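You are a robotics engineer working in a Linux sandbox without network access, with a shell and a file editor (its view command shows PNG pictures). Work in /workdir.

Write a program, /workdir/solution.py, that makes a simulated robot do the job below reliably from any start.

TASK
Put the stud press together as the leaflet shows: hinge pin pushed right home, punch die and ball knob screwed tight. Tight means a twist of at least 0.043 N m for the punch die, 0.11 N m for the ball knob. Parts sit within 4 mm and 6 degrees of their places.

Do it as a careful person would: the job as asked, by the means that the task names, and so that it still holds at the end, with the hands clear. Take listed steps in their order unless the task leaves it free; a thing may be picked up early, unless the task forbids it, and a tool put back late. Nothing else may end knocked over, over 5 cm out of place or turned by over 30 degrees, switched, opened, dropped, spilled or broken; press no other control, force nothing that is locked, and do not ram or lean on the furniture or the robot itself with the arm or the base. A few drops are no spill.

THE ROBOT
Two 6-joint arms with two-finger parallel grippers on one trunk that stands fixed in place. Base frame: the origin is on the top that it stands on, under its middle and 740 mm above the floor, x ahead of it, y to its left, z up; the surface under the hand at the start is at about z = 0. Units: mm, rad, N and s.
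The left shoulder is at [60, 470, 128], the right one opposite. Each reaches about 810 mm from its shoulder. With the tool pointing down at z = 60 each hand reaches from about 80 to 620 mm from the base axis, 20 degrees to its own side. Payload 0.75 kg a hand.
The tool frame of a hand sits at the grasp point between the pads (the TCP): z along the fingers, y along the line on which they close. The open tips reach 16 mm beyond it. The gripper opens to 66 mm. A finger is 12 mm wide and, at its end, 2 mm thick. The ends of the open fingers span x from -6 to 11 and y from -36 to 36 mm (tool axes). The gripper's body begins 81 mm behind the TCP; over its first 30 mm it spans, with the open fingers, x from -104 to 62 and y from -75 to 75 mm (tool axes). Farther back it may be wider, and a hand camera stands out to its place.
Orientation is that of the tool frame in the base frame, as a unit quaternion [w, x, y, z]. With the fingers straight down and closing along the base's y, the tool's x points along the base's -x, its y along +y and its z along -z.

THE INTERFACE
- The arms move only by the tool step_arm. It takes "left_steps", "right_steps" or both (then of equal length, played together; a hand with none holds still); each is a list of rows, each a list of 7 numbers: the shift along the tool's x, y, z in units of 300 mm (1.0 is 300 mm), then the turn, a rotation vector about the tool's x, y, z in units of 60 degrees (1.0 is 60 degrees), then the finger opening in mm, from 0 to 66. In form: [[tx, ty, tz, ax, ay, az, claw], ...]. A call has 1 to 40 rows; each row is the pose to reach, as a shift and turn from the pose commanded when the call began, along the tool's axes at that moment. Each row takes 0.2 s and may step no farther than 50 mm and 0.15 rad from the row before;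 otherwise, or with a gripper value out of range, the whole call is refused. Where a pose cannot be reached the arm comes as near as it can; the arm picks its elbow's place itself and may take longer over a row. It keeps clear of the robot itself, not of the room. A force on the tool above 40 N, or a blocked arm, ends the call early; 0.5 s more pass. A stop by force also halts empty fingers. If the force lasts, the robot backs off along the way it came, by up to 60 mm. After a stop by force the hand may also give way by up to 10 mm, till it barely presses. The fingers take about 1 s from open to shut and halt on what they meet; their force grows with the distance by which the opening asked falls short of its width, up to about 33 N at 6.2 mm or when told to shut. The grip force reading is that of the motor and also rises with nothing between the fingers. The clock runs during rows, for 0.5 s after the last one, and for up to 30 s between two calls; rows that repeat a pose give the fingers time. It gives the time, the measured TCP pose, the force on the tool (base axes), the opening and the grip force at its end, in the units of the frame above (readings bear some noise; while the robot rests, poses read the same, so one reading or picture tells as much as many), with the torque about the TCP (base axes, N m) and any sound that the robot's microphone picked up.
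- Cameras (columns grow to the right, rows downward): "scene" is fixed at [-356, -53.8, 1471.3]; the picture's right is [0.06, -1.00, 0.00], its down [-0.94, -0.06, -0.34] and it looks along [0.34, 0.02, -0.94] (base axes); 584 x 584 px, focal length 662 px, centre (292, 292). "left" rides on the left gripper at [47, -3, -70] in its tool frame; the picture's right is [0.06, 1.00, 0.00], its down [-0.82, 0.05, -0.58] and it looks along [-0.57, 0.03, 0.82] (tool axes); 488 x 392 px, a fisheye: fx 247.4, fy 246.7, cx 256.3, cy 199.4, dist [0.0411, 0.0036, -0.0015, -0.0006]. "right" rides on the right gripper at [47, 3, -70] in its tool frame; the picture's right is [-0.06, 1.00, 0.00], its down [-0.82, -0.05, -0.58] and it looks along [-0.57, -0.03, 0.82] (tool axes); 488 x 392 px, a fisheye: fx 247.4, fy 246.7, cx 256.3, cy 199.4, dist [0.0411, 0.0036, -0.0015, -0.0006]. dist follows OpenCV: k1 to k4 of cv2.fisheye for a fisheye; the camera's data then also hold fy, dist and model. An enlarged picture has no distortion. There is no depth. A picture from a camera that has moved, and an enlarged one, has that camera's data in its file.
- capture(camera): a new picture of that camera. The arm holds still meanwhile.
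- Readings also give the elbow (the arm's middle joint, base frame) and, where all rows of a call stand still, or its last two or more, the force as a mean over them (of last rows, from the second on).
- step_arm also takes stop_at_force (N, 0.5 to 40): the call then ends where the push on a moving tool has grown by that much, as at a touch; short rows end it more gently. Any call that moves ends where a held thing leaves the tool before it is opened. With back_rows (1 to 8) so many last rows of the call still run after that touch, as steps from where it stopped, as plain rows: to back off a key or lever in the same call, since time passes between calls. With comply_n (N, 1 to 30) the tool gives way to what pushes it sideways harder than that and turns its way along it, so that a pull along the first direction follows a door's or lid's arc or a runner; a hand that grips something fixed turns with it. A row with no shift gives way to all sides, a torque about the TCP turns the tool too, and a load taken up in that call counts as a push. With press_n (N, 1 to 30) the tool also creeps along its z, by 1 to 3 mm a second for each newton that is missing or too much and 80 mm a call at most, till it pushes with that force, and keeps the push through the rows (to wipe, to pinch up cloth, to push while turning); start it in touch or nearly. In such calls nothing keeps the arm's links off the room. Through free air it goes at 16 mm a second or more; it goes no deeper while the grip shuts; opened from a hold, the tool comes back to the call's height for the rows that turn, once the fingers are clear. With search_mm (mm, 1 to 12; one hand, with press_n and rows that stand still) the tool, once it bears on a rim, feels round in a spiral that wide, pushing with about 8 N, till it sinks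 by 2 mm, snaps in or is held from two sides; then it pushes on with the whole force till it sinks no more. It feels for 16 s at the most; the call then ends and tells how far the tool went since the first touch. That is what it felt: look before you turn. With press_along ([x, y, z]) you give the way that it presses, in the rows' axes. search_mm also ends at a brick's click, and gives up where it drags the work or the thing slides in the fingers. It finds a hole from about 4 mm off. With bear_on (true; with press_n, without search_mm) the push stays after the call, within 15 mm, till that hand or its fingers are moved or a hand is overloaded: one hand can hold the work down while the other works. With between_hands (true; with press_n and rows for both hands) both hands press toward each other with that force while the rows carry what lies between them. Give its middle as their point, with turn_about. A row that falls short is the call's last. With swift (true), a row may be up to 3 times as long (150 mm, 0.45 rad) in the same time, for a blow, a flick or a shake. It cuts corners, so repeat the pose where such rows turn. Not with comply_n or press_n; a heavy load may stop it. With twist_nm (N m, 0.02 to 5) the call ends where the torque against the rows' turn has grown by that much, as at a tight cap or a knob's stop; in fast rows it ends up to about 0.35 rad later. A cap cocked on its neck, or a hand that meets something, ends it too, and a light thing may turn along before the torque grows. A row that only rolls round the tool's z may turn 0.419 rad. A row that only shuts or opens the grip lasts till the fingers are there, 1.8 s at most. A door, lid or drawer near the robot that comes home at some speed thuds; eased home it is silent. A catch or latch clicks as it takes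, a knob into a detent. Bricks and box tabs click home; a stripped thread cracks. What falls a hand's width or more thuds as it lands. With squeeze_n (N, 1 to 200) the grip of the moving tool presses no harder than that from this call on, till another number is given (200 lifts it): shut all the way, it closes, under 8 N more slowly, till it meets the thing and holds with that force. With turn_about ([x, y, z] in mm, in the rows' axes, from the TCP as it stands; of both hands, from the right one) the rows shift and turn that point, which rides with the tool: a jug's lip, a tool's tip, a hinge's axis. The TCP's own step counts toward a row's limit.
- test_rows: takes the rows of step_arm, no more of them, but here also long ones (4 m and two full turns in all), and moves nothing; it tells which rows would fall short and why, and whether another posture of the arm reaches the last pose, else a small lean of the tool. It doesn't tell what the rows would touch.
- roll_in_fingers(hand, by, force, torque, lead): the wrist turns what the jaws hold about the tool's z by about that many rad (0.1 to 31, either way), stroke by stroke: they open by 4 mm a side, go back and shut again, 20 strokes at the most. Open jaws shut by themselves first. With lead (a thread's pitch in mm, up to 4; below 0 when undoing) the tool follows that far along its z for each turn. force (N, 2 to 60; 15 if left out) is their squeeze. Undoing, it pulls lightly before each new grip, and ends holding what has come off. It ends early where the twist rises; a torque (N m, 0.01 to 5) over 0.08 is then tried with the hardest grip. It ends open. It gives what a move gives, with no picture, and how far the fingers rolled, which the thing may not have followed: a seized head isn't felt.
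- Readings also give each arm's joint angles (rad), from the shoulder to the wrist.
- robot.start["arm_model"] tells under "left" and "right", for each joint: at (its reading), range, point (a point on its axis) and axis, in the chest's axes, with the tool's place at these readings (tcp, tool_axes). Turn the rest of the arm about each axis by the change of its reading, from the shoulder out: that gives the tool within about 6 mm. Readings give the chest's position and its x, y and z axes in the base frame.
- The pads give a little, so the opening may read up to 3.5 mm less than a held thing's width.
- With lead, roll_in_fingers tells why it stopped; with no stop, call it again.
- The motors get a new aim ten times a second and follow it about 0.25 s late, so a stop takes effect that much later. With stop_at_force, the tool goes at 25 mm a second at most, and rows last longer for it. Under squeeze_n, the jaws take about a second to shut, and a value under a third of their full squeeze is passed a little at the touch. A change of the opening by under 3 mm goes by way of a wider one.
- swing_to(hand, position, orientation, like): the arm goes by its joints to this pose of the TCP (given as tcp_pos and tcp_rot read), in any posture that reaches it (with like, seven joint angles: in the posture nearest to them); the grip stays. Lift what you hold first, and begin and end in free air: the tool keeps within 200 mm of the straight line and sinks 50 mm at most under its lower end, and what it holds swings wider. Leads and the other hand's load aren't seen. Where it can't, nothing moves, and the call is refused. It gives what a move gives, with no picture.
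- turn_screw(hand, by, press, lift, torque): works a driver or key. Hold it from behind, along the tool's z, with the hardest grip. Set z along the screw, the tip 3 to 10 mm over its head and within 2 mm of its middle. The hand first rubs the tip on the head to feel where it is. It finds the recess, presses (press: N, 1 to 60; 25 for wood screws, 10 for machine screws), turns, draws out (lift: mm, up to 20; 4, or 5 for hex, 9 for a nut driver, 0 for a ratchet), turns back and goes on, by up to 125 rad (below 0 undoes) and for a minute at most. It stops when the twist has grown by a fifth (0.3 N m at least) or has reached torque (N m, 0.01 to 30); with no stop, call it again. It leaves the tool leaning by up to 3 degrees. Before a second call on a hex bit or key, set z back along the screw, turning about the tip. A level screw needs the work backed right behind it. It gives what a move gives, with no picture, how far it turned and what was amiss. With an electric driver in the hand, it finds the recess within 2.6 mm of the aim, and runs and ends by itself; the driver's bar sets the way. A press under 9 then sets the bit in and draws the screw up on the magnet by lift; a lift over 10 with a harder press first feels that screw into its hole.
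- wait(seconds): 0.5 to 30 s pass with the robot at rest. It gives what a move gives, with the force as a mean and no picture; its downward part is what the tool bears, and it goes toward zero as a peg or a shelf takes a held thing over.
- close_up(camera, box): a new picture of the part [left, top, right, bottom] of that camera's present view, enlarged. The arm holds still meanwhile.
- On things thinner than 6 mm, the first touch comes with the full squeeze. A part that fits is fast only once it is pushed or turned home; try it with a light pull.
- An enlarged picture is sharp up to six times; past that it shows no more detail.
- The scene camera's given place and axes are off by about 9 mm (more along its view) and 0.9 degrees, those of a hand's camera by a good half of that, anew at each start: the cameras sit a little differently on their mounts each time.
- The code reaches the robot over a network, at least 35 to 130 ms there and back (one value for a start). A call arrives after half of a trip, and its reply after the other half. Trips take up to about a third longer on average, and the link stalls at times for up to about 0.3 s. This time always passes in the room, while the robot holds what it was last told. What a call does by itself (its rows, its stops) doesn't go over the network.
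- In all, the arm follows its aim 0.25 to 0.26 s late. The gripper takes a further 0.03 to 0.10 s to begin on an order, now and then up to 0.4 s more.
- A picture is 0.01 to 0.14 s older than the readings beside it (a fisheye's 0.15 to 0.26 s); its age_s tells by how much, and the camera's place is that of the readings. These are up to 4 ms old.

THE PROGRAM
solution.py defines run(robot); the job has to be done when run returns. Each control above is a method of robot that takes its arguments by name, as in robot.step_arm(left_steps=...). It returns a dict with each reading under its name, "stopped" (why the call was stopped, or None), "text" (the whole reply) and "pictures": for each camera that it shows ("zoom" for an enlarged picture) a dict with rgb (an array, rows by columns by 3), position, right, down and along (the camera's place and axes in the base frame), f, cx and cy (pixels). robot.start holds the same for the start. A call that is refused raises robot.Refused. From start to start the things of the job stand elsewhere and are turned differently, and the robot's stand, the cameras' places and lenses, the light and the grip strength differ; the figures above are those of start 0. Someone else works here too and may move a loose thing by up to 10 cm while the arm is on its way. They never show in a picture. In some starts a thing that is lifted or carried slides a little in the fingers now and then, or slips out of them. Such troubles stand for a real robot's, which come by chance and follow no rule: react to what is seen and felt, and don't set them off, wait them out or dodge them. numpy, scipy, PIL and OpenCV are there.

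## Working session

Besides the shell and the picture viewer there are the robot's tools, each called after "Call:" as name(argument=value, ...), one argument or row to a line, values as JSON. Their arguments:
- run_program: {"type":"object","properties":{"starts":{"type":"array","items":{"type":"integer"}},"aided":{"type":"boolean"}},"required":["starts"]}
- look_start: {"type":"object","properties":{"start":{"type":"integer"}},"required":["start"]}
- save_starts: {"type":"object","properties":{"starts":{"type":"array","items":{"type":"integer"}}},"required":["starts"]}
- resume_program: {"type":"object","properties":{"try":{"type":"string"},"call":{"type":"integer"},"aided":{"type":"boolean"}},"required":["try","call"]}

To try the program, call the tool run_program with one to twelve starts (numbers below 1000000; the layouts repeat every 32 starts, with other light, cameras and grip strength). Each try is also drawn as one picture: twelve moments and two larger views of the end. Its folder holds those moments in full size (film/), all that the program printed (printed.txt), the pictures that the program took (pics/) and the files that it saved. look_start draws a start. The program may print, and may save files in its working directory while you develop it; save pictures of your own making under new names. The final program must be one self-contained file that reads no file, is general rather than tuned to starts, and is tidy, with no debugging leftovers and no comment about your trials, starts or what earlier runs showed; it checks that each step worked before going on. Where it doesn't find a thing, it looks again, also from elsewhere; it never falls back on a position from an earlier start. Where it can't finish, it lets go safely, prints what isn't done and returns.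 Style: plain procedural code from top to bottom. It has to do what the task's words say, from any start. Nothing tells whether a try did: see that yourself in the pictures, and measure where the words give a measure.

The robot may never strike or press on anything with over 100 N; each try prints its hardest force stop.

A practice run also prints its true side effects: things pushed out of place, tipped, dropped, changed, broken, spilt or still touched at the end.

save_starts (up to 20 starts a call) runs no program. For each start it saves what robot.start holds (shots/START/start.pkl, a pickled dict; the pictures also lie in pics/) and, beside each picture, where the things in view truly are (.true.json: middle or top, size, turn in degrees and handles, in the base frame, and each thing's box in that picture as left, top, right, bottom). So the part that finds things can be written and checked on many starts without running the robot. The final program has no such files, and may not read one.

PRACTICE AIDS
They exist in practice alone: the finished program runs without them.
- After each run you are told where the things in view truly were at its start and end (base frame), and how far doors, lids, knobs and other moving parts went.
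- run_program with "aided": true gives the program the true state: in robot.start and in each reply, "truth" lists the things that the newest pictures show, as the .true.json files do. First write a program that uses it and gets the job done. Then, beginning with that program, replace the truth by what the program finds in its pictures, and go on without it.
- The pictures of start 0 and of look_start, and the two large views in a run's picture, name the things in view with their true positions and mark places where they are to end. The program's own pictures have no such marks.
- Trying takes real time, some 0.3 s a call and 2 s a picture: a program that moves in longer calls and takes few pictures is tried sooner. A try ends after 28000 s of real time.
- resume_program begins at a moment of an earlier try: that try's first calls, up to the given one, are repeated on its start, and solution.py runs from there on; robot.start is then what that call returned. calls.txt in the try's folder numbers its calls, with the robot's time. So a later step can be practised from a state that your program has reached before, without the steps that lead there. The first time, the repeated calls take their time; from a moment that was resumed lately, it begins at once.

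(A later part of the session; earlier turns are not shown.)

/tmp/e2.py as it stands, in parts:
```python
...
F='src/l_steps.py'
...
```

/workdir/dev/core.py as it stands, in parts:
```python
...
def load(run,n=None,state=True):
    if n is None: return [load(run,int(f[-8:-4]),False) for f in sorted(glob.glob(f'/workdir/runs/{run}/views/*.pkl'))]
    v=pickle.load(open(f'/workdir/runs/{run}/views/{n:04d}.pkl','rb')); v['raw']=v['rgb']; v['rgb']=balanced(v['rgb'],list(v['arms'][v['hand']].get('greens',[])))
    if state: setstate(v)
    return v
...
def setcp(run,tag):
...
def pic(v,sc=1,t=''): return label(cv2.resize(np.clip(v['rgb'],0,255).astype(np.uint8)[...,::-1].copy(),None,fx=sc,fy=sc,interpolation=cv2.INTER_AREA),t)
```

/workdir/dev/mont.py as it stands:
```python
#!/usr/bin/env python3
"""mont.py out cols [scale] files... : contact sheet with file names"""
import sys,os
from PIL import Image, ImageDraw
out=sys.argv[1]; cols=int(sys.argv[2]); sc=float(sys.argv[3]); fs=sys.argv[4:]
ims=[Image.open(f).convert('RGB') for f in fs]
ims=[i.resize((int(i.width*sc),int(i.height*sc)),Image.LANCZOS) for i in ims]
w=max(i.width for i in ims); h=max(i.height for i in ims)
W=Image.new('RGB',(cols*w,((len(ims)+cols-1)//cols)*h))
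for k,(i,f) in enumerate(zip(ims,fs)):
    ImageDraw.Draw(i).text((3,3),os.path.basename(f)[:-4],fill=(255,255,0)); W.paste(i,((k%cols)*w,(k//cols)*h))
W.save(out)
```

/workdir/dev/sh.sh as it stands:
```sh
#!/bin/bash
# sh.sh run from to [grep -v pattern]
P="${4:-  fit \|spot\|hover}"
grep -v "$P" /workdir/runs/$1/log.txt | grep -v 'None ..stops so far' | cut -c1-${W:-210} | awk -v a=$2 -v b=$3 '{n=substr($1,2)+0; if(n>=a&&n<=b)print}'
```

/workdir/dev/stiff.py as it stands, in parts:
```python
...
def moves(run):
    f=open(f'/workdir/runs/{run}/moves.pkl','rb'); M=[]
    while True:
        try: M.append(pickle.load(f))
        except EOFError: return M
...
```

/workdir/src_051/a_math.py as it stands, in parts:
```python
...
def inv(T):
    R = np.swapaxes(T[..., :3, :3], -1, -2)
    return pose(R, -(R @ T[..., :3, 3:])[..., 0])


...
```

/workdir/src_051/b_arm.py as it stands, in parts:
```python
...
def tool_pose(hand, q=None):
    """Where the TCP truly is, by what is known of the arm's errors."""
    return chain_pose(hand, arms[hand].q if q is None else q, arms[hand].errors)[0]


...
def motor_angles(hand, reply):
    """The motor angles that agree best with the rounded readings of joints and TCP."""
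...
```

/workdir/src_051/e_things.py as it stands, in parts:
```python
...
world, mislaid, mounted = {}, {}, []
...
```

View /workdir/runs/051_start77/film.png

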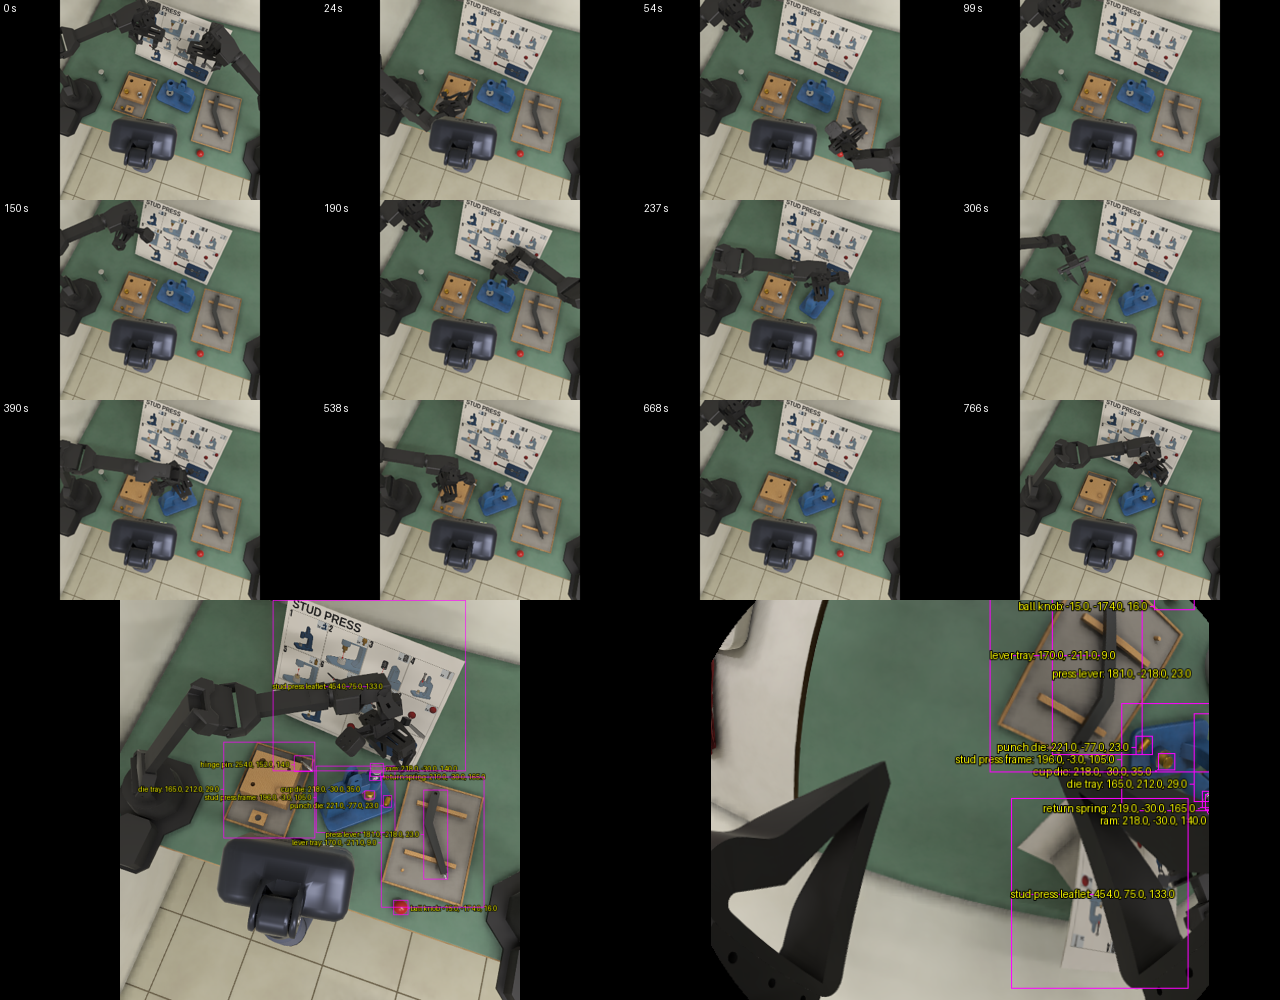

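```bash
cd /workdir; W=220 dev/sh.sh 051_start77 254 291 "  fit frame\|anchors_for\|hover"; ls runs/051_start77/fits | awk -F_ '$1>254 && $1<292' | tr '\n' ' '
```

```text
[254 527s]        fit ram [252, 254] 0.73 moved [0.0, -2.5, -0.2, -0.8, -0.8, -0.0]
[254 527s]   inspect ['ram', True, [[219.4, -30.8, 139.8], 'z', [-0.01, 0.01, 1.0], 'aside 2.5 gap -0.2 tilt 1.2', 'TRUE [218.0, -30.0, 140.0] in frame [-0.2, 0.1, 140.0] yaw 160.0 tilt 0']]
[254 527s] CHECKPOINT ram call 254 real 773 cpu 72
[254 527s] >> locate punch
[258 538s]       fit punch [256, 258] 0.84 moved [-0.2, 1.6, -0.6, -0.1, 0.1, 0.9]
[258 538s]  look_closely ['punch', True, [[74.6, 245.5, 21.0], 'z', [-0.0, -0.0, -1.0], '', 'TRUE [74.0, 245.0, 21.0] in frame [-304.5, 61.3, 21.0] yaw 81.0 tilt 0']]
[258 538s] >> fit_punch
[258 538s]  choose_grasp ['punch', inf, '']
[258 538s]  >> restage punch
[258 538s]   >> take left punch
[260 543s]         fit punch [260] 0.87 moved [0.3, 0.2, 0.3, 0.1, -0.0, -0.1]
[265 549s]   take [13.9, 17.1]
[266 551s]   >> put_down left
[269 560s]         fit punch [269] 0.75 moved [0.6, 0.3, -1.9, -0.0, -0.0, 0.0]
[269 560s]    gauge punch aside 1.4 gap -124.3 tilt 0.2 lag [-0.8 -0.4 -0. ] fingers 13.6
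[273 565s]    >> let_go left
[275 567s]        > step_arm {} None ['heard: thud']
[276 569s]   >> locate punch
[280 574s]         fit punch [278, 280] 0.07 moved [-4.3, 2.8, 1.0, 0.0, 0.0, 0.2]
[280 574s]    look_closely ['punch', False, [[219.0, -31.7, 208.9], 'z', [0.0, -0.02, -1.0], 'aside 2.6 gap -123.8 tilt 1.0', 'TRUE [221.0, -77.0, 23.0] in frame [38.2, -27.1, 23.0] yaw 83.0 tilt 90']]
[284 582s]         fit punch [282, 284] 0.16 moved [-6.2, 3.0, -2.8, -0.2, -0.0, 1.1]
[284 582s]    look_closely ['punch', False, [[219.0, -31.7, 208.9], 'z', [0.0, -0.02, -1.0], 'aside 2.6 gap -123.8 tilt 1.0', 'TRUE [221.0, -77.0, 23.0] in frame [38.2, -27.1, 23.0] yaw 83.0 tilt 90']]
[284 582s]    >> seek right ['punch'] [218.9, -31.4, 0.0]
[291 601s]     still_there ['die tray', True]
[291 601s]     still_there ['lever tray', True]
[291 601s]          fit lever [287] 0.76 moved [0.5, -1.1, 0.1, -0.0, -0.0, 0.0]
[291 601s]     still_there ['lever', True]
[291 601s]          fit pin [289] 0.72 moved [0.3, -1.1, -1.0, 2.6, -0.9, -1.7]
[291 601s]     still_there ['pin', True]
[291 601s]          fit knob [291] 0.94 moved [0.7, -0.2, -0.0, 0.0, 0.0, -0.0]
[291 601s]     still_there ['knob', True]
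[291 601s]          fit punch [287, 291] 0.65 moved [1.2, -0.6, 1.3, -8.6, 5.7, -5.2]
[291 601s]          fit punch [291, 287] 0.24 moved [-2.4, -0.2, -0.1, -0.0, 0.1, 0.6]
[291 601s]          fit punch [289, 287] 0.33 moved [-2.8, -1.3, 3.6, -3.0, 2.1, 8.4]
[291 601s]     spot ('punch', [(0.21, 0.65, [224.0, -77.0, 21.0]), (0.06, 0.34, [217.0, -45.0, 54.0])])
0256_punch.jpg 0258_punch.jpg 0260_punch.jpg 0269_frame.jpg 0269_punch.jpg 0278_punch.jpg 0280_punch.jpg 0282_punch.jpg 0284_punch.jpg 0287_lever.jpg 0287_punch.jpg 0289_pin.jpg 0289_punch.jpg 0291_knob.jpg 0291_punch.jpg 
```

```bash
cd /workdir; W=220 dev/sh.sh 051_start66 120 300 "  fit frame\|anchors_for\|hover" | head -70
```

```text
[122 322s]   search_frame [True, 0.89, [208.7, 12.6], -7.89]
[123 327s]  plan_frame [[210.0, 15.0, 0.0], -42.11, []]
[123 327s]  >> turn_frame -0.73
[131 351s]   search_frame [True, 0.83, [211.2, 16.2], -48.81]
[132 354s]  plan_frame [[211.2, 16.2, 0.0], -1.19, []]
[142 384s]       fit lever tray [140, 142] 0.74 moved [2.3, -0.2, -0.4, -0.1, 0.1, 0.1]
[142 384s]  look_closely ['lever tray', True, [[170.0, -205.8, 8.5], 'z', [0.0, -0.0, 1.0], '', 'TRUE [165.0, -205.0, 9.0] in frame [93.2, -176.0, 9.0] yaw -90.0 tilt 0']]
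[142 384s] CHECKPOINT frame call 142 real 571 cpu 56
[142 384s] >> locate cup
[147 398s]       fit cup [145, 147] 0.86 moved [-0.4, 1.0, 0.2, -0.0, 0.1, 2.9]
[147 398s]  look_closely ['cup', True, [[161.2, 244.9, 44.9], 'z', [0.0, 0.0, 1.0], '', 'TRUE [150.0, 245.0, 46.0] in frame [-251.3, 114.0, 46.0] yaw -90.0 tilt 0']]
[147 398s] >> fit_cup
[147 398s]  choose_grasp ['cup', inf, '']
[147 398s]  >> restage cup
[147 398s]   >> take left cup
[149 401s]         fit cup [149] 0.86 moved [-0.6, -0.5, 0.8, -0.1, -0.1, 0.1]
[156 409s]   take [20.7, 30.9]
[157 411s]   >> put_down left
[162 423s]    >> let_go left
[165 427s]   >> locate cup
[169 433s]         fit cup [167, 169] 0.83 moved [-0.2, -0.7, -2.0, 2.7, 3.8, 0.0]
[169 433s]    look_closely ['cup', True, [[390.2, 395.6, 9.1], 'z', [0.7, 0.71, -0.02], '', 'TRUE [379.0, 397.0, 11.0] in frame [-211.0, 385.9, 11.0] yaw 136.0 tilt 90']]
[169 433s]  choose_grasp ['cup', 15.2, [0.0, 36, 'tool z', [-0.5, -0.4, -0.8]]]
[169 433s]  >> take left cup
[171 441s]        fit cup [171] 0.73 moved [0.1, -0.2, 1.3, 0.0, -0.0, 0.5]
[178 449s]  take [20.7, 30.5]
[179 451s]  >> bring left 24
[180 454s]      > step_arm {} stopped in row 8 (left hand): the held thing left the tool; the commanded pose is now the measured one []
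[180 454s]   !!! SETBACK the cup slipped out of the left hand whole>fit_cup>bring>go_to_best>drive>send>_sb
[180 454s] >> clear_hands
[185 463s] search_frame [True, 0.94, [210.3, 16.6], -49.03]
[185 463s] >> set_frame
[185 463s]  plan_frame [[210.3, 16.6, 0.0], -0.97, []]
[191 484s] CHECKPOINT frame call 191 real 677 cpu 63
[191 484s] >> locate cup
[191 484s]  >> seek left ['cup'] [426.5, 366.4, 0.0]
[197 493s]   still_there ['die tray', True]
[197 493s]   still_there ['lever tray', True]
[197 493s]   still_there ['spring', True]
[197 493s]   still_there ['ram', True]
[197 493s]   still_there ['punch', True]
[197 493s]   still_there ['lever', True]
[197 493s]        fit pin [195] 0.61 moved [1.3, -0.9, -1.4, -13.3, -2.8, -3.0]
[197 493s]   still_there ['pin', True]
[197 493s]   still_there ['knob', True]
[197 493s]   spot ('cup', [(0.31, 0.45, [410.0, 424.0, 0.0]), (0.21, 0.37, [393.0, 420.0, 14.0])])
[199 501s]   spot ('cup', [(0.31, 0.45, [410.0, 424.0, 0.0]), (0.21, 0.37, [393.0, 420.0, 14.0])])
[201 512s]   spot ('cup', [(0.31, 0.45, [410.0, 424.0, 0.0]), (0.21, 0.37, [393.0, 420.0, 14.0])])
[205 528s]        fit cup [203, 205] 0.23 moved [-4.1, -4.1, -0.5, 0.0, 0.0, 0.8]
[205 528s]   look_closely ['cup', False, None]
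[207 535s]   spot ('cup', [(0.31, 0.45, [410.0, 424.0, 0.0]), (0.21, 0.37, [393.0, 420.0, 14.0])])
[209 549s]        fit die tray [199] 0.82 moved [0.2, 0.1, -0.5, -0.0, -0.1, -0.2]
[209 549s]   still_there ['die tray', True]
[209 549s]        fit lever tray [201] 0.84 moved [-1.5, -0.6, 0.6, 0.0, -0.0, 0.2]
[209 549s]   still_there ['lever tray', True]
[209 549s]        fit spring [199, 207] 0.85 moved [-0.2, -1.1, 0.8, 0.1, -0.1, -3.3]
[209 549s]   still_there ['spring', True]
[209 549s]        fit ram [207] 0.61 moved [-0.3, -1.3, 0.4, -0.0, 0.1, -0.8]
[209 549s]   still_there ['ram', True]
[209 549s]        fit punch [209] 0.91 moved [-0.2, 1.6, 0.1, 0.0, -0.0, -0.2]
[209 549s]   still_there ['punch', True]
[209 549s]        fit lever [201] 0.72 moved [0.8, -0.1, 0.5, -0.0, 0.0, 0.3]
[209 549s]   still_there ['lever', True]
[209 549s]        fit pin [199, 195] 0.61 moved [2.3, 0.8, 2.1, -1.7, -2.9, -0.1]
[209 549s]   still_there ['pin', True]
[209 549s]        fit knob [209] 0.81 moved [1.4, -0.8, 0.0, 0.0, 0.0, -0.0]
[209 549s]   still_there ['knob', True]
[209 549s]        fit cup [209] 0.59 moved [-2.3, 0.1, -0.0, -0.1, -0.0, -0.8]
[209 549s]   spot ('cup', [(0.31, 0.45, [410.0, 424.0, 0.0]), (0.11, 0.59, [103.0, 30.0, 14.0])])
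[213 566s]        fit cup [211, 213] 0.14 moved [1.9, -5.8, 1.5, -0.1, -0.0, -0.2]
```

```bash
cd /workdir; R=runs/051_start66; cat > /tmp/v.py <<'E'
exec(open('/workdir/dev/core.py').read())
run=sys.argv[1]; fs=[]
for n in sys.argv[2:]:
    v=load(run,int(n),False); cv2.imwrite(f'/tmp/v{n}.jpg',pic(v)); fs.append(f'/tmp/v{n}.jpg')
os.system('python3 /workdir/dev/mont.py /tmp/m.png 4 0.8 '+' '.join(fs))
E
python3 /tmp/v.py 051_start66 193 195 197 199 203 205 207 209; cp /tmp/m.png /tmp/m1.png;  python3 dev/mont.py /tmp/m2.png 2 1 runs/051_start77/fits/0269_punch.jpg runs/051_start77/fits/0269_frame.jpg; W=220 dev/sh.sh 051_start66 213 420 "  fit \|anchors_for\|hover\|still" | head -40
```

```text
[213 566s]   look_closely ['cup', False, None]
[216 579s]   spot ('cup', [(0.31, 0.45, [410.0, 424.0, 0.0]), (0.11, 0.59, [103.0, 30.0, 14.0])])
[218 592s]   spot ('cup', [(0.31, 0.45, [410.0, 424.0, 0.0]), (0.11, 0.59, [103.0, 30.0, 14.0])])
[220 604s]   spot ('cup', [(0.31, 0.45, [410.0, 424.0, 0.0]), (0.11, 0.59, [103.0, 30.0, 14.0])])
[225 622s]   look_closely ['cup', False, None]
[229 634s]   look_closely ['cup', False, None]
[232 644s]   spot ('cup', [(0.31, 0.45, [410.0, 424.0, 0.0]), (0.11, 0.59, [103.0, 30.0, 14.0])])
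[235 656s]   spot ('cup', [(0.35, 0.42, [404.0, 420.0, 0.0]), (0.11, 0.59, [103.0, 30.0, 14.0])])
[237 668s]   spot ('cup', [(0.35, 0.42, [404.0, 420.0, 0.0]), (0.11, 0.59, [103.0, 30.0, 14.0])])
[239 684s]   spot ('cup', [(0.35, 0.42, [404.0, 420.0, 0.0]), (0.11, 0.5, [105.0, 27.0, 14.0])])
[241 700s]   spot ('cup', [(0.35, 0.42, [404.0, 420.0, 0.0]), (0.11, 0.5, [105.0, 27.0, 14.0])])
[244 717s]   spot ('cup', [(0.35, 0.42, [404.0, 420.0, 0.0]), (0.11, 0.5, [105.0, 27.0, 14.0])])
[246 729s]   spot ('cup', [(0.35, 0.42, [404.0, 420.0, 0.0]), (0.11, 0.5, [105.0, 27.0, 14.0])])
[248 742s]   spot ('cup', [(0.35, 0.42, [404.0, 420.0, 0.0]), (0.11, 0.5, [105.0, 27.0, 14.0])])
[248 742s]   !!! SETBACK not found: cup whole>locate>seek>_sb
[248 742s] >> clear_hands
[253 761s] search_frame [True, 0.76, [210.8, 17.2], -49.26]
[253 761s] >> set_frame
[253 761s]  plan_frame [[210.8, 17.2, 0.0], -0.74, []]
[259 786s] CHECKPOINT frame call 259 real 1063 cpu 191
[259 786s] >> locate cup
[259 786s]  >> seek left ['cup'] [426.5, 366.4, 0.0]
[265 795s]   spot ('cup', [(0.33, 0.52, [405.0, 421.0, -0.0]), (0.04, 0.24, [171.0, 254.0, 62.0])])
[267 803s]   spot ('cup', [(0.33, 0.52, [405.0, 421.0, -0.0]), (0.04, 0.24, [171.0, 254.0, 62.0])])
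[269 810s]   spot ('cup', [(0.33, 0.52, [405.0, 421.0, -0.0]), (0.09, 0.47, [103.0, 19.0, 30.0])])
[273 826s]   look_closely ['cup', False, None]
[277 835s]   look_closely ['cup', False, None]
[279 842s]   spot ('cup', [(0.33, 0.52, [405.0, 421.0, -0.0]), (0.09, 0.47, [103.0, 19.0, 30.0])])
[281 850s]   spot ('cup', [(0.33, 0.52, [405.0, 421.0, -0.0]), (0.09, 0.47, [103.0, 19.0, 30.0])])
[284 863s]   spot ('cup', [(0.33, 0.52, [405.0, 421.0, -0.0]), (0.09, 0.47, [103.0, 19.0, 30.0])])
[286 872s]   spot ('cup', [(0.33, 0.52, [405.0, 421.0, -0.0]), (0.21, 0.42, [106.0, 24.0, 30.0])])
[288 882s]   spot ('cup', [(0.33, 0.52, [405.0, 421.0, -0.0]), (0.21, 0.42, [106.0, 24.0, 30.0])])
[293 900s]   look_closely ['cup', False, None]
[296 908s]   spot ('cup', [(0.33, 0.52, [405.0, 421.0, -0.0]), (0.21, 0.42, [106.0, 24.0, 30.0])])
[299 922s]   spot ('cup', [(0.36, 0.46, [406.0, 421.0, 0.0]), (0.21, 0.42, [106.0, 24.0, 30.0])])
[301 936s]   spot ('cup', [(0.36, 0.46, [406.0, 421.0, 0.0]), (0.21, 0.42, [106.0, 24.0, 30.0])])
[303 949s]   spot ('cup', [(0.36, 0.46, [406.0, 421.0, 0.0]), (0.17, 0.36, [106.0, 26.0, 29.0])])
[305 967s]   spot ('cup', [(0.36, 0.46, [406.0, 421.0, 0.0]), (0.17, 0.36, [106.0, 26.0, 29.0])])
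[308 986s]   spot ('cup', [(0.36, 0.46, [406.0, 421.0, 0.0]), (0.17, 0.36, [106.0, 26.0, 29.0])])
[310 1000s]   spot ('cup', [(0.36, 0.46, [406.0, 421.0, 0.0]), (0.17, 0.36, [106.0, 26.0, 29.0])])
```

View /tmp/m1.png

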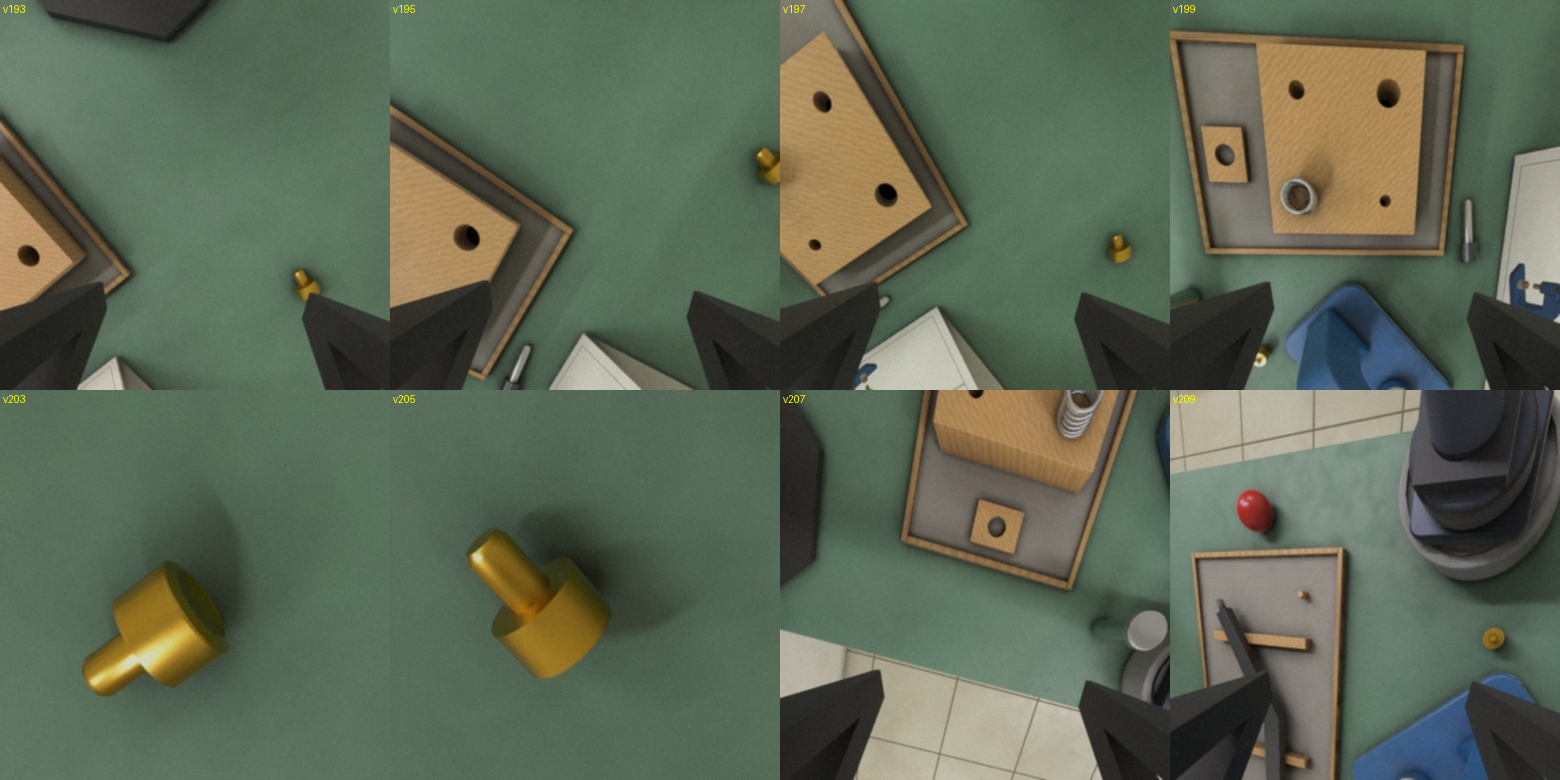

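View /tmp/m2.png

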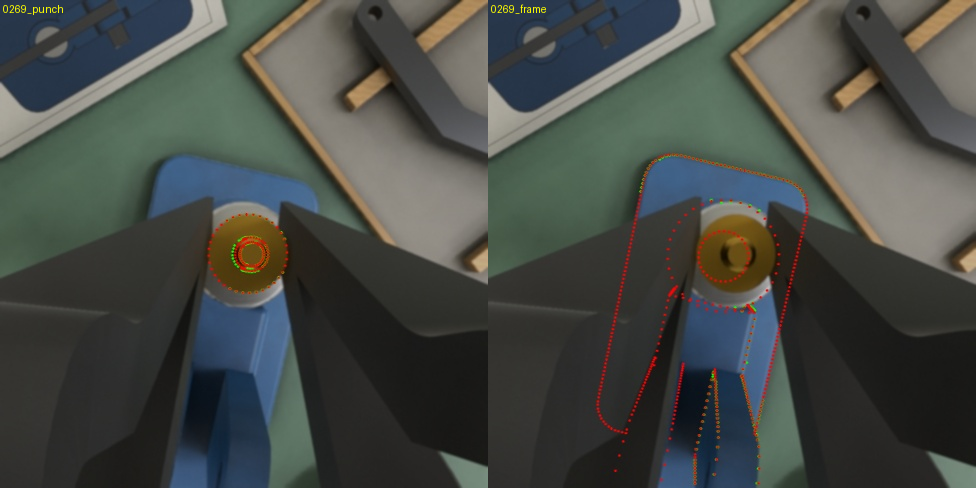

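```bash
cd /workdir; cat > /tmp/mv.py <<'E'
exec(open('/workdir/dev/core.py').read())
run,a,b,h=sys.argv[1],int(sys.argv[2]),int(sys.argv[3]),sys.argv[4]
d=setcp(run,sys.argv[5] if len(sys.argv)>5 else 'ram'); F=world['frame']
f=open(f'runs/{run}/moves.pkl','rb')
while True:
    try: n,k,kw,r=pickle.load(f)
    except EOFError: break
    if a<=n<=b and h+'_steps' in kw:
        q=motor_angles(h,r); T=inv(F)@tool_pose(h,q)
        print(n,len(kw[h+'_steps']),'open',kw[h+'_steps'][-1][6],'tcp',T[:3,3].round(1),'z',T[:3,2].round(2),'y',T[:3,1].round(2),'gap',r[h+'_finger_gap'],'F',(np.array(r[h+'_contact_force'])@F[:3,:3]).round(1),r.get('stopped'))
E
python3 /tmp/mv.py 051_start77 265 276 left; for s in 71 72 73 68; do n=$(grep -A8 "restage punch" runs/051_start$s/log.txt | grep "gauge punch" | head -1 | sed 's/^\[\([0-9]*\).*/\1/'); echo start $s; python3 /tmp/mv.py 051_start$s $n $((n+8)) left; done
```

```text
265 2 open 0.0 tcp [-299.9   62.5   30.1] z [-0.49  0.01 -0.87] y [ 0.03  1.   -0.  ] gap 13.9 F [ 4.7 -0.9 -0.2] None
266 7 open 0.0 tcp [-300.7   63.6   61. ] z [-0.5   0.02 -0.87] y [0.03 1.   0.  ] gap 13.9 F [-1.2  1.  -4.7] None
267 35 open 0.0 tcp [ -5.5  -1.4 237. ] z [ 0.49  0.08 -0.87] y [ 0.18 -0.98  0.01] gap 13.6 F [-3.3  3.2 -0.3] None
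268 3 open 0.0 tcp [ -3.3  -0.4 219.1] z [ 0.49  0.09 -0.87] y [ 0.18 -0.98 -0.  ] gap 13.6 F [ 0.9 -1.5  3.1] None
270 2 open 0.0 tcp [ -4.5  -0.2 216.4] z [ 0.48  0.09 -0.87] y [ 0.18 -0.98 -0.  ] gap 13.6 F [-1.9  0.8 -0.3] None
271 2 open 0.0 tcp [ -4.   -0.2 215.4] z [ 0.48  0.1  -0.87] y [ 0.18 -0.98 -0.01] gap 13.6 F [-2.4  1.3 -0.2] None
272 2 open 0.0 tcp [ -4.1  -2.5 215.8] z [ 0.48  0.09 -0.87] y [ 0.17 -0.98 -0.01] gap 13.6 F [ 6.3 -2.9 -2.2] None
273 3 open 0.0 tcp [ -3.7  -2.9 216.1] z [ 0.5   0.08 -0.86] y [ 0.17 -0.99  0.  ] gap 13.6 F [ 8.3 -4.7  2.3] None
274 1 open 0.0 tcp [ -3.2  -3.7 218.6] z [ 0.5   0.08 -0.86] y [ 0.17 -0.99  0.01] gap 13.6 F [ 0.4  0.7 -4.6] None
275 3 open 24.0 tcp [ -2.8  -4.7 221.4] z [ 0.51  0.07 -0.86] y [ 0.17 -0.99  0.02] gap 23.6 F [ 2.6 -1.1 -2.3] None
276 5 open 24.0 tcp [-23.9  -7.4 254.5] z [ 0.51  0.07 -0.86] y [ 0.17 -0.99  0.01] gap 23.6 F [ 0.1  0.1 -4.5] None
start 71
start 72
271 2 open 0.0 tcp [ -0.6   8.3 214.1] z [ 0.12 -0.7  -0.7 ] y [-0.99 -0.17  0.  ] gap 13.6 F [ 0.4 -0.7  2.3] None
272 2 open 0.0 tcp [ -2.    7.8 208.7] z [ 0.12 -0.71 -0.7 ] y [-0.98 -0.18  0.01] gap 13.6 F [ 2.5 -1.2  3.2] None
273 2 open 0.0 tcp [ -2.6   8.7 209.1] z [ 0.11 -0.7  -0.7 ] y [-0.99 -0.17  0.01] gap 13.6 F [-7.7  1.6 -2.8] None
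274 3 open 0.0 tcp [ -0.7   7.3 207.6] z [ 0.13 -0.71 -0.69] y [-0.98 -0.18  0.01] gap 13.6 F [1.8 0.9 4.9] None
275 1 open 0.0 tcp [ -0.8   7.5 210. ] z [ 0.13 -0.71 -0.69] y [-0.98 -0.19  0.01] gap 13.6 F [ 9.4 -1.3  0.5] None
276 3 open 29.0 tcp [ -0.7   7.5 210.1] z [ 0.13 -0.71 -0.69] y [-0.98 -0.19  0.01] gap 28.8 F [0.4 0.6 0.2] None
277 5 open 29.0 tcp [ -5.9  35.6 238.7] z [ 0.13 -0.71 -0.69] y [-0.98 -0.19  0.01] gap 28.8 F [ 1.1 -0.4 -3.8] None
278 9 open 66.0 tcp [-37.9  44.4 294.1] z [ 0.33 -0.58 -0.74] y [-0.91  0.   -0.41] gap 65.6 F [ 7.4 -0.5  2.8] None
start 73
start 68
201 2 open 0.0 tcp [ -3.3   0.3 216.5] z [ 0.7  -0.   -0.71] y [-0. -1. -0.] gap 13.6 F [-6.   3.8 -2.1] None
202 4 open 0.0 tcp [ -3.3  -0.2 210.3] z [ 0.71 -0.   -0.71] y [-0.01 -1.   -0.  ] gap 13.6 F [ 0.8 -0.7  1.7] None
203 1 open 0.0 tcp [ -3.2  -0.1 210.2] z [ 0.71 -0.   -0.7 ] y [-0.01 -1.   -0.  ] gap 13.6 F [ 7.4 -5.9 -0.2] None
204 3 open 29.0 tcp [ -3.9  -0.8 210.6] z [ 0.71 -0.01 -0.7 ] y [-0.01 -1.    0.  ] gap 28.6 F [ 6.3 -4.8  0.2] None
205 5 open 29.0 tcp [-31.1  -0.1 237.8] z [ 0.71 -0.   -0.7 ] y [-0.01 -1.   -0.  ] gap 28.6 F [ 6.  -5.   1.7] None
206 10 open 66.0 tcp [-52.6  28.6 281.3] z [ 0.66 -0.19 -0.73] y [ 0.38 -0.76  0.53] gap 65.6 F [ 6.3 -4.3  2.8] None
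208 36 open 66.0 tcp [-88.3   4.3 280.3] z [ 0.63 -0.18 -0.75] y [-0.44  0.72 -0.54] gap 65.6 F [1.5 0.8 3.1] NoneTraceback (most recent call last):
  File "/tmp/mv.py", line 2, in <module>
    run,a,b,h=sys.argv[1],int(sys.argv[2]),int(sys.argv[3]),sys.argv[4]
                                           ~~~^^^^^^^^^^^^^
ValueError: invalid literal for int() with base 10: 'left'
Traceback (most recent call last):
  File "/tmp/mv.py", line 2, in <module>
    run,a,b,h=sys.argv[1],int(sys.argv[2]),int(sys.argv[3]),sys.argv[4]
                                           ~~~^^^^^^^^^^^^^
ValueError: invalid literal for int() with base 10: 'left'
```

```bash
cd /workdir; grep -n "CHECKPOINT punch" runs/051_start75/log.txt; W=220 dev/sh.sh 051_start75 380 800 "  fit \|anchors_for\|hover\|still\|roll" | cut -c1-200 | head -130
```

```text
239:[369 858s] CHECKPOINT punch call 369 real 1353 cpu 88
[384 887s]   spot ('lever tray', [(0.52, 0.73, [201.0, -187.0, 8.0])])
[384 887s]   spot ('lever', [(0.35, 0.86, [210.0, -178.0, 23.0]), (0.23, 0.44, [179.0, -155.0, 20.0])])
[388 913s]   look_closely ['lever', True, [[208.8, -177.9, 23.2], 'z', [0.0, 0.0, 1.0], '', 'TRUE [206.0, -183.0, 23.0] in frame [128.8, -95.7, 23.0] yaw -65.0 tilt 90']]
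[389 917s] >> fit_lever
[389 917s]  >> locate pin
[393 923s]   look_closely ['pin', True, [[254.8, 242.8, 12.9], 'z', [-0.92, -0.39, 0.02], '', 'TRUE [255.0, 238.0, 14.0] in frame [-162.2, 212.5, 14.0] yaw -68.0 tilt 90']]
[393 923s]  choose_grasp ['pin', inf, '']
[393 923s]  >> restage pin
[393 923s]   >> take left pin
[402 942s]   take [6.7, 32.9]
[403 944s]   >> put_down left
[406 950s]    >> let_go left
[409 954s]   >> locate pin
[413 961s]    look_closely ['pin', True, [[386.0, 402.0, 7.3], 'z', [-0.75, -0.64, 0.14], '', 'TRUE [388.0, 397.0, 7.0] in frame [-198.5, 416.5, 7.0] yaw -34.0 tilt 84']]
[413 961s]  choose_grasp ['pin', 21.09, [0.0, 28.7, 'tool z', [-0.4, -0.3, -0.9]]]
[413 961s]  choose_grasp ['lever', 1.47, [0.0, 36, 'tool z', [-0.0, -0.0, -1.0]]]
[414 964s]  >> take right lever
[426 978s]  take [18.5, 33.0]
[427 980s]  >> slot_lever right
[427 980s]   >> bring right 50
[428 984s]       > step_arm {} stopped in row 16 (right hand): the held thing left the tool; the commanded pose is now the measured one ['heard: thud']
[428 984s]    !!! SETBACK the lever slipped out of the right hand whole>fit_lever>slot_lever>bring>go_to_best>drive>send>_sb
[428 984s] >> clear_hands
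[433 993s] search_frame [True, 0.75, [167.4, 16.3], -50.3]
[433 993s] >> locate lever
[433 993s]  >> seek right ['lever'] [309.7, -68.6, 0.0]
[440 1008s]   spot ('lever', [(0.41, 0.84, [289.0, -158.0, 23.0]), (0.3, 0.42, [350.0, -39.0, 21.0])])
[444 1025s]   look_closely ['lever', True, [[288.6, -158.1, 22.8], 'z', [-0.14, -0.01, -0.99], '', 'TRUE [284.0, -161.0, 22.0] in frame [162.1, -21.8, 22.0] yaw 6.0 tilt 83']]
[445 1033s] >> fit_lever
[445 1033s]  >> locate pin
[449 1040s]   look_closely ['pin', True, [[386.5, 402.9, 6.9], 'z', [-0.73, -0.67, 0.11], '', 'TRUE [388.0, 397.0, 7.0] in frame [-198.5, 416.5, 7.0] yaw -34.0 tilt 84']]
[449 1040s]  choose_grasp ['pin', 28.63, [10.0, 28.7, 'tool z', [-0.3, -0.3, -0.9]]]
[449 1040s]  choose_grasp ['lever', inf, '']
[449 1040s]  >> restage lever
[450 1044s]   >> take right lever
[457 1052s]   take [18.5, 32.9]
[458 1054s]   >> put_down right
[463 1064s]    >> let_go right
[466 1069s]   >> locate lever
[466 1069s]    >> seek right ['lever'] [479.7, -356.9, 0.0]
[472 1078s]     spot ('lever', [(0.28, 0.88, [398.0, -401.0, 5.0]), (0.22, 0.53, [435.0, -377.0, 8.0])])
[476 1095s]     look_closely ['lever', True, [[397.5, -401.4, 4.3], 'z', [-0.0, -0.0, -1.0], '', 'TRUE [392.0, -404.0, 5.0] in frame [417.7, -95.3, 5.0] yaw -92.0 tilt 90']]
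[477 1100s]  choose_grasp ['lever', inf, '']
[477 1100s]  >> restage lever
[477 1100s]   >> take right lever
[488 1113s]   take [18.5, 33.1]
[489 1115s]   >> put_down right
[495 1122s]    >> let_go right
[498 1126s]   >> locate lever
[502 1132s]    look_closely ['lever', True, [[389.7, -401.6, 4.1], 'z', [-0.01, -0.0, -1.0], '', 'TRUE [384.0, -404.0, 5.0] in frame [412.5, -101.4, 5.0] yaw -91.0 tilt 90']]
[502 1132s]  choose_grasp ['lever', inf, '']
[502 1132s]  >> restage lever
[502 1132s]   >> take right lever
[510 1143s]   take [18.5, 32.9]
[511 1145s]   >> put_down right
[514 1149s]    >> let_go right
[517 1154s]   >> locate lever
[521 1160s]    look_closely ['lever', True, [[390.1, -399.5, 3.9], 'z', [-0.0, -0.0, -1.0], '', 'TRUE [384.0, -401.0, 5.0] in frame [410.2, -99.5, 5.0] yaw -91.0 tilt 90']]
[521 1160s]  choose_grasp ['lever', inf, '']
[521 1160s]  >> restage lever
[521 1160s]   >> take right lever
[531 1174s]   take [18.5, 32.7]
[532 1176s]   >> put_down right
[538 1183s]    >> let_go right
[541 1187s]   >> locate lever
[545 1195s]    look_closely ['lever', True, [[393.3, -399.1, 5.0], 'z', [-0.0, -0.01, -1.0], '', 'TRUE [388.0, -402.0, 5.0] in frame [413.6, -97.0, 5.0] yaw -92.0 tilt 90']]
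[545 1195s]  !!! SETBACK the lever could not be laid ready whole>fit_lever>fetch>stage>_sb
[545 1195s] >> clear_hands
[550 1206s] search_frame [True, 0.79, [167.7, 16.2], -50.26]
[550 1206s] >> locate lever
[555 1216s]  look_closely ['lever', True, [[393.7, -400.1, 4.0], 'z', [-0.01, -0.0, -1.0], '', 'TRUE [388.0, -402.0, 5.0] in frame [413.6, -97.0, 5.0] yaw -92.0 tilt 90']]
[555 1216s] >> fit_lever
[555 1216s]  >> locate pin
[560 1229s]   look_closely ['pin', True, [[386.7, 402.7, 7.3], 'z', [-0.74, -0.67, 0.11], '', 'TRUE [388.0, 397.0, 7.0] in frame [-198.5, 416.5, 7.0] yaw -34.0 tilt 84']]
[560 1229s]  choose_grasp ['pin', 27.01, [10.0, 28.7, 'tool z', [-0.3, -0.3, -0.9]]]
[560 1229s]  choose_grasp ['lever', inf, '']
[560 1229s]  >> restage lever
[561 1233s]   >> take right lever
[570 1244s]   take [18.5, 33.4]
[571 1246s]   >> put_down right
[575 1251s]    >> let_go right
[578 1255s]   >> locate lever
[582 1262s]    look_closely ['lever', True, [[390.5, -401.3, 3.6], 'z', [-0.0, 0.0, -1.0], '', 'TRUE [385.0, -403.0, 5.0] in frame [412.4, -100.0, 5.0] yaw -92.0 tilt 90']]
[582 1262s]  choose_grasp ['lever', inf, '']
[582 1262s]  >> restage lever
[582 1262s]   >> take right lever
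[590 1276s]   take [18.5, 33.0]
[591 1278s]   >> put_down right
[594 1282s]    >> let_go right
[597 1287s]   >> locate lever
[601 1294s]    look_closely ['lever', True, [[387.6, -399.4, 4.6], 'z', [-0.0, -0.01, -1.0], '', 'TRUE [382.0, -402.0, 5.0] in frame [409.7, -101.6, 5.0] yaw -93.0 tilt 90']]
[601 1294s]  choose_grasp ['lever', inf, '']
[601 1294s]  >> restage lever
[601 1294s]   >> take right lever
[608 1306s]   take [18.5, 32.5]
[609 1308s]   >> put_down right
[614 1314s]    >> let_go right
[617 1319s]   >> locate lever
[621 1326s]    look_closely ['lever', True, [[388.6, -400.0, 3.9], 'z', [-0.01, 0.01, -1.0], '', 'TRUE [382.0, -402.0, 5.0] in frame [409.7, -101.6, 5.0] yaw -93.0 tilt 90']]
[621 1326s]  choose_grasp ['lever', inf, '']
[621 1326s]  >> restage lever
[621 1326s]   >> take right lever
[629 1340s]   take [18.5, 33.0]
[630 1342s]   >> put_down right
[634 1347s]    >> let_go right
[637 1352s]   >> locate lever
[641 1360s]    look_closely ['lever', True, [[392.0, -401.5, 6.1], 'z', [0.0, 0.0, -1.0], '', 'TRUE [386.0, -402.0, 5.0] in frame [412.3, -98.6, 5.0] yaw -92.0 tilt 90']]
[641 1360s]  !!! SETBACK the lever could not be laid ready whole>fit_lever>fetch>stage>_sb
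[641 1360s] >> clear_hands
[646 1372s] search_frame [True, 0.82, [167.9, 16.4], -50.2]
[646 1372s] >> locate lever
[651 1382s]  look_closely ['lever', True, [[392.2, -400.4, 4.2], 'z', [-0.01, 0.01, -1.0], '', 'TRUE [386.0, -402.0, 5.0] in frame [412.3, -98.6, 5.0] yaw -92.0 tilt 90']]
[651 1382s] >> fit_lever
[651 1382s]  >> locate pin
[656 1391s]   look_closely ['pin', True, [[386.0, 402.3, 6.6], 'z', [-0.74, -0.66, 0.14], '', 'TRUE [388.0, 397.0, 7.0] in frame [-198.5, 416.5, 7.0] yaw -34.0 tilt 84']]
[656 1391s]  choose_grasp ['pin', 27.04, [10.0, 28.7, 'tool z', [0.1, -0.1, -1.0]]]
[656 1391s]  choose_grasp ['lever', inf, '']
[656 1391s]  >> restage lever
[657 1395s]   >> take right lever
[667 1407s]   take [18.5, 33.3]
[668 1409s]   >> put_down right
[673 1415s]    >> let_go right
[676 1419s]   >> locate lever
[680 1426s]    look_closely ['lever', True, [[389.9, -396.5, 4.1], 'z', [-0.01, -0.0, -1.0], '', 'TRUE [385.0, -400.0, 5.0] in frame [410.1, -98.1, 5.0] yaw -93.0 tilt 90']]
[680 1426s]  choose_grasp ['lever', inf, '']
[680 1426s]  >> restage lever
[680 1426s]   >> take right lever
[688 1438s]   take [18.5, 32.9]
[689 1440s]   !!! SETBACK the lever slipped out of the right hand whole>fit_lever>fetch>stage>restage>lift>slide>drive>send>_sb
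[689 1440s] >> clear_hands
```

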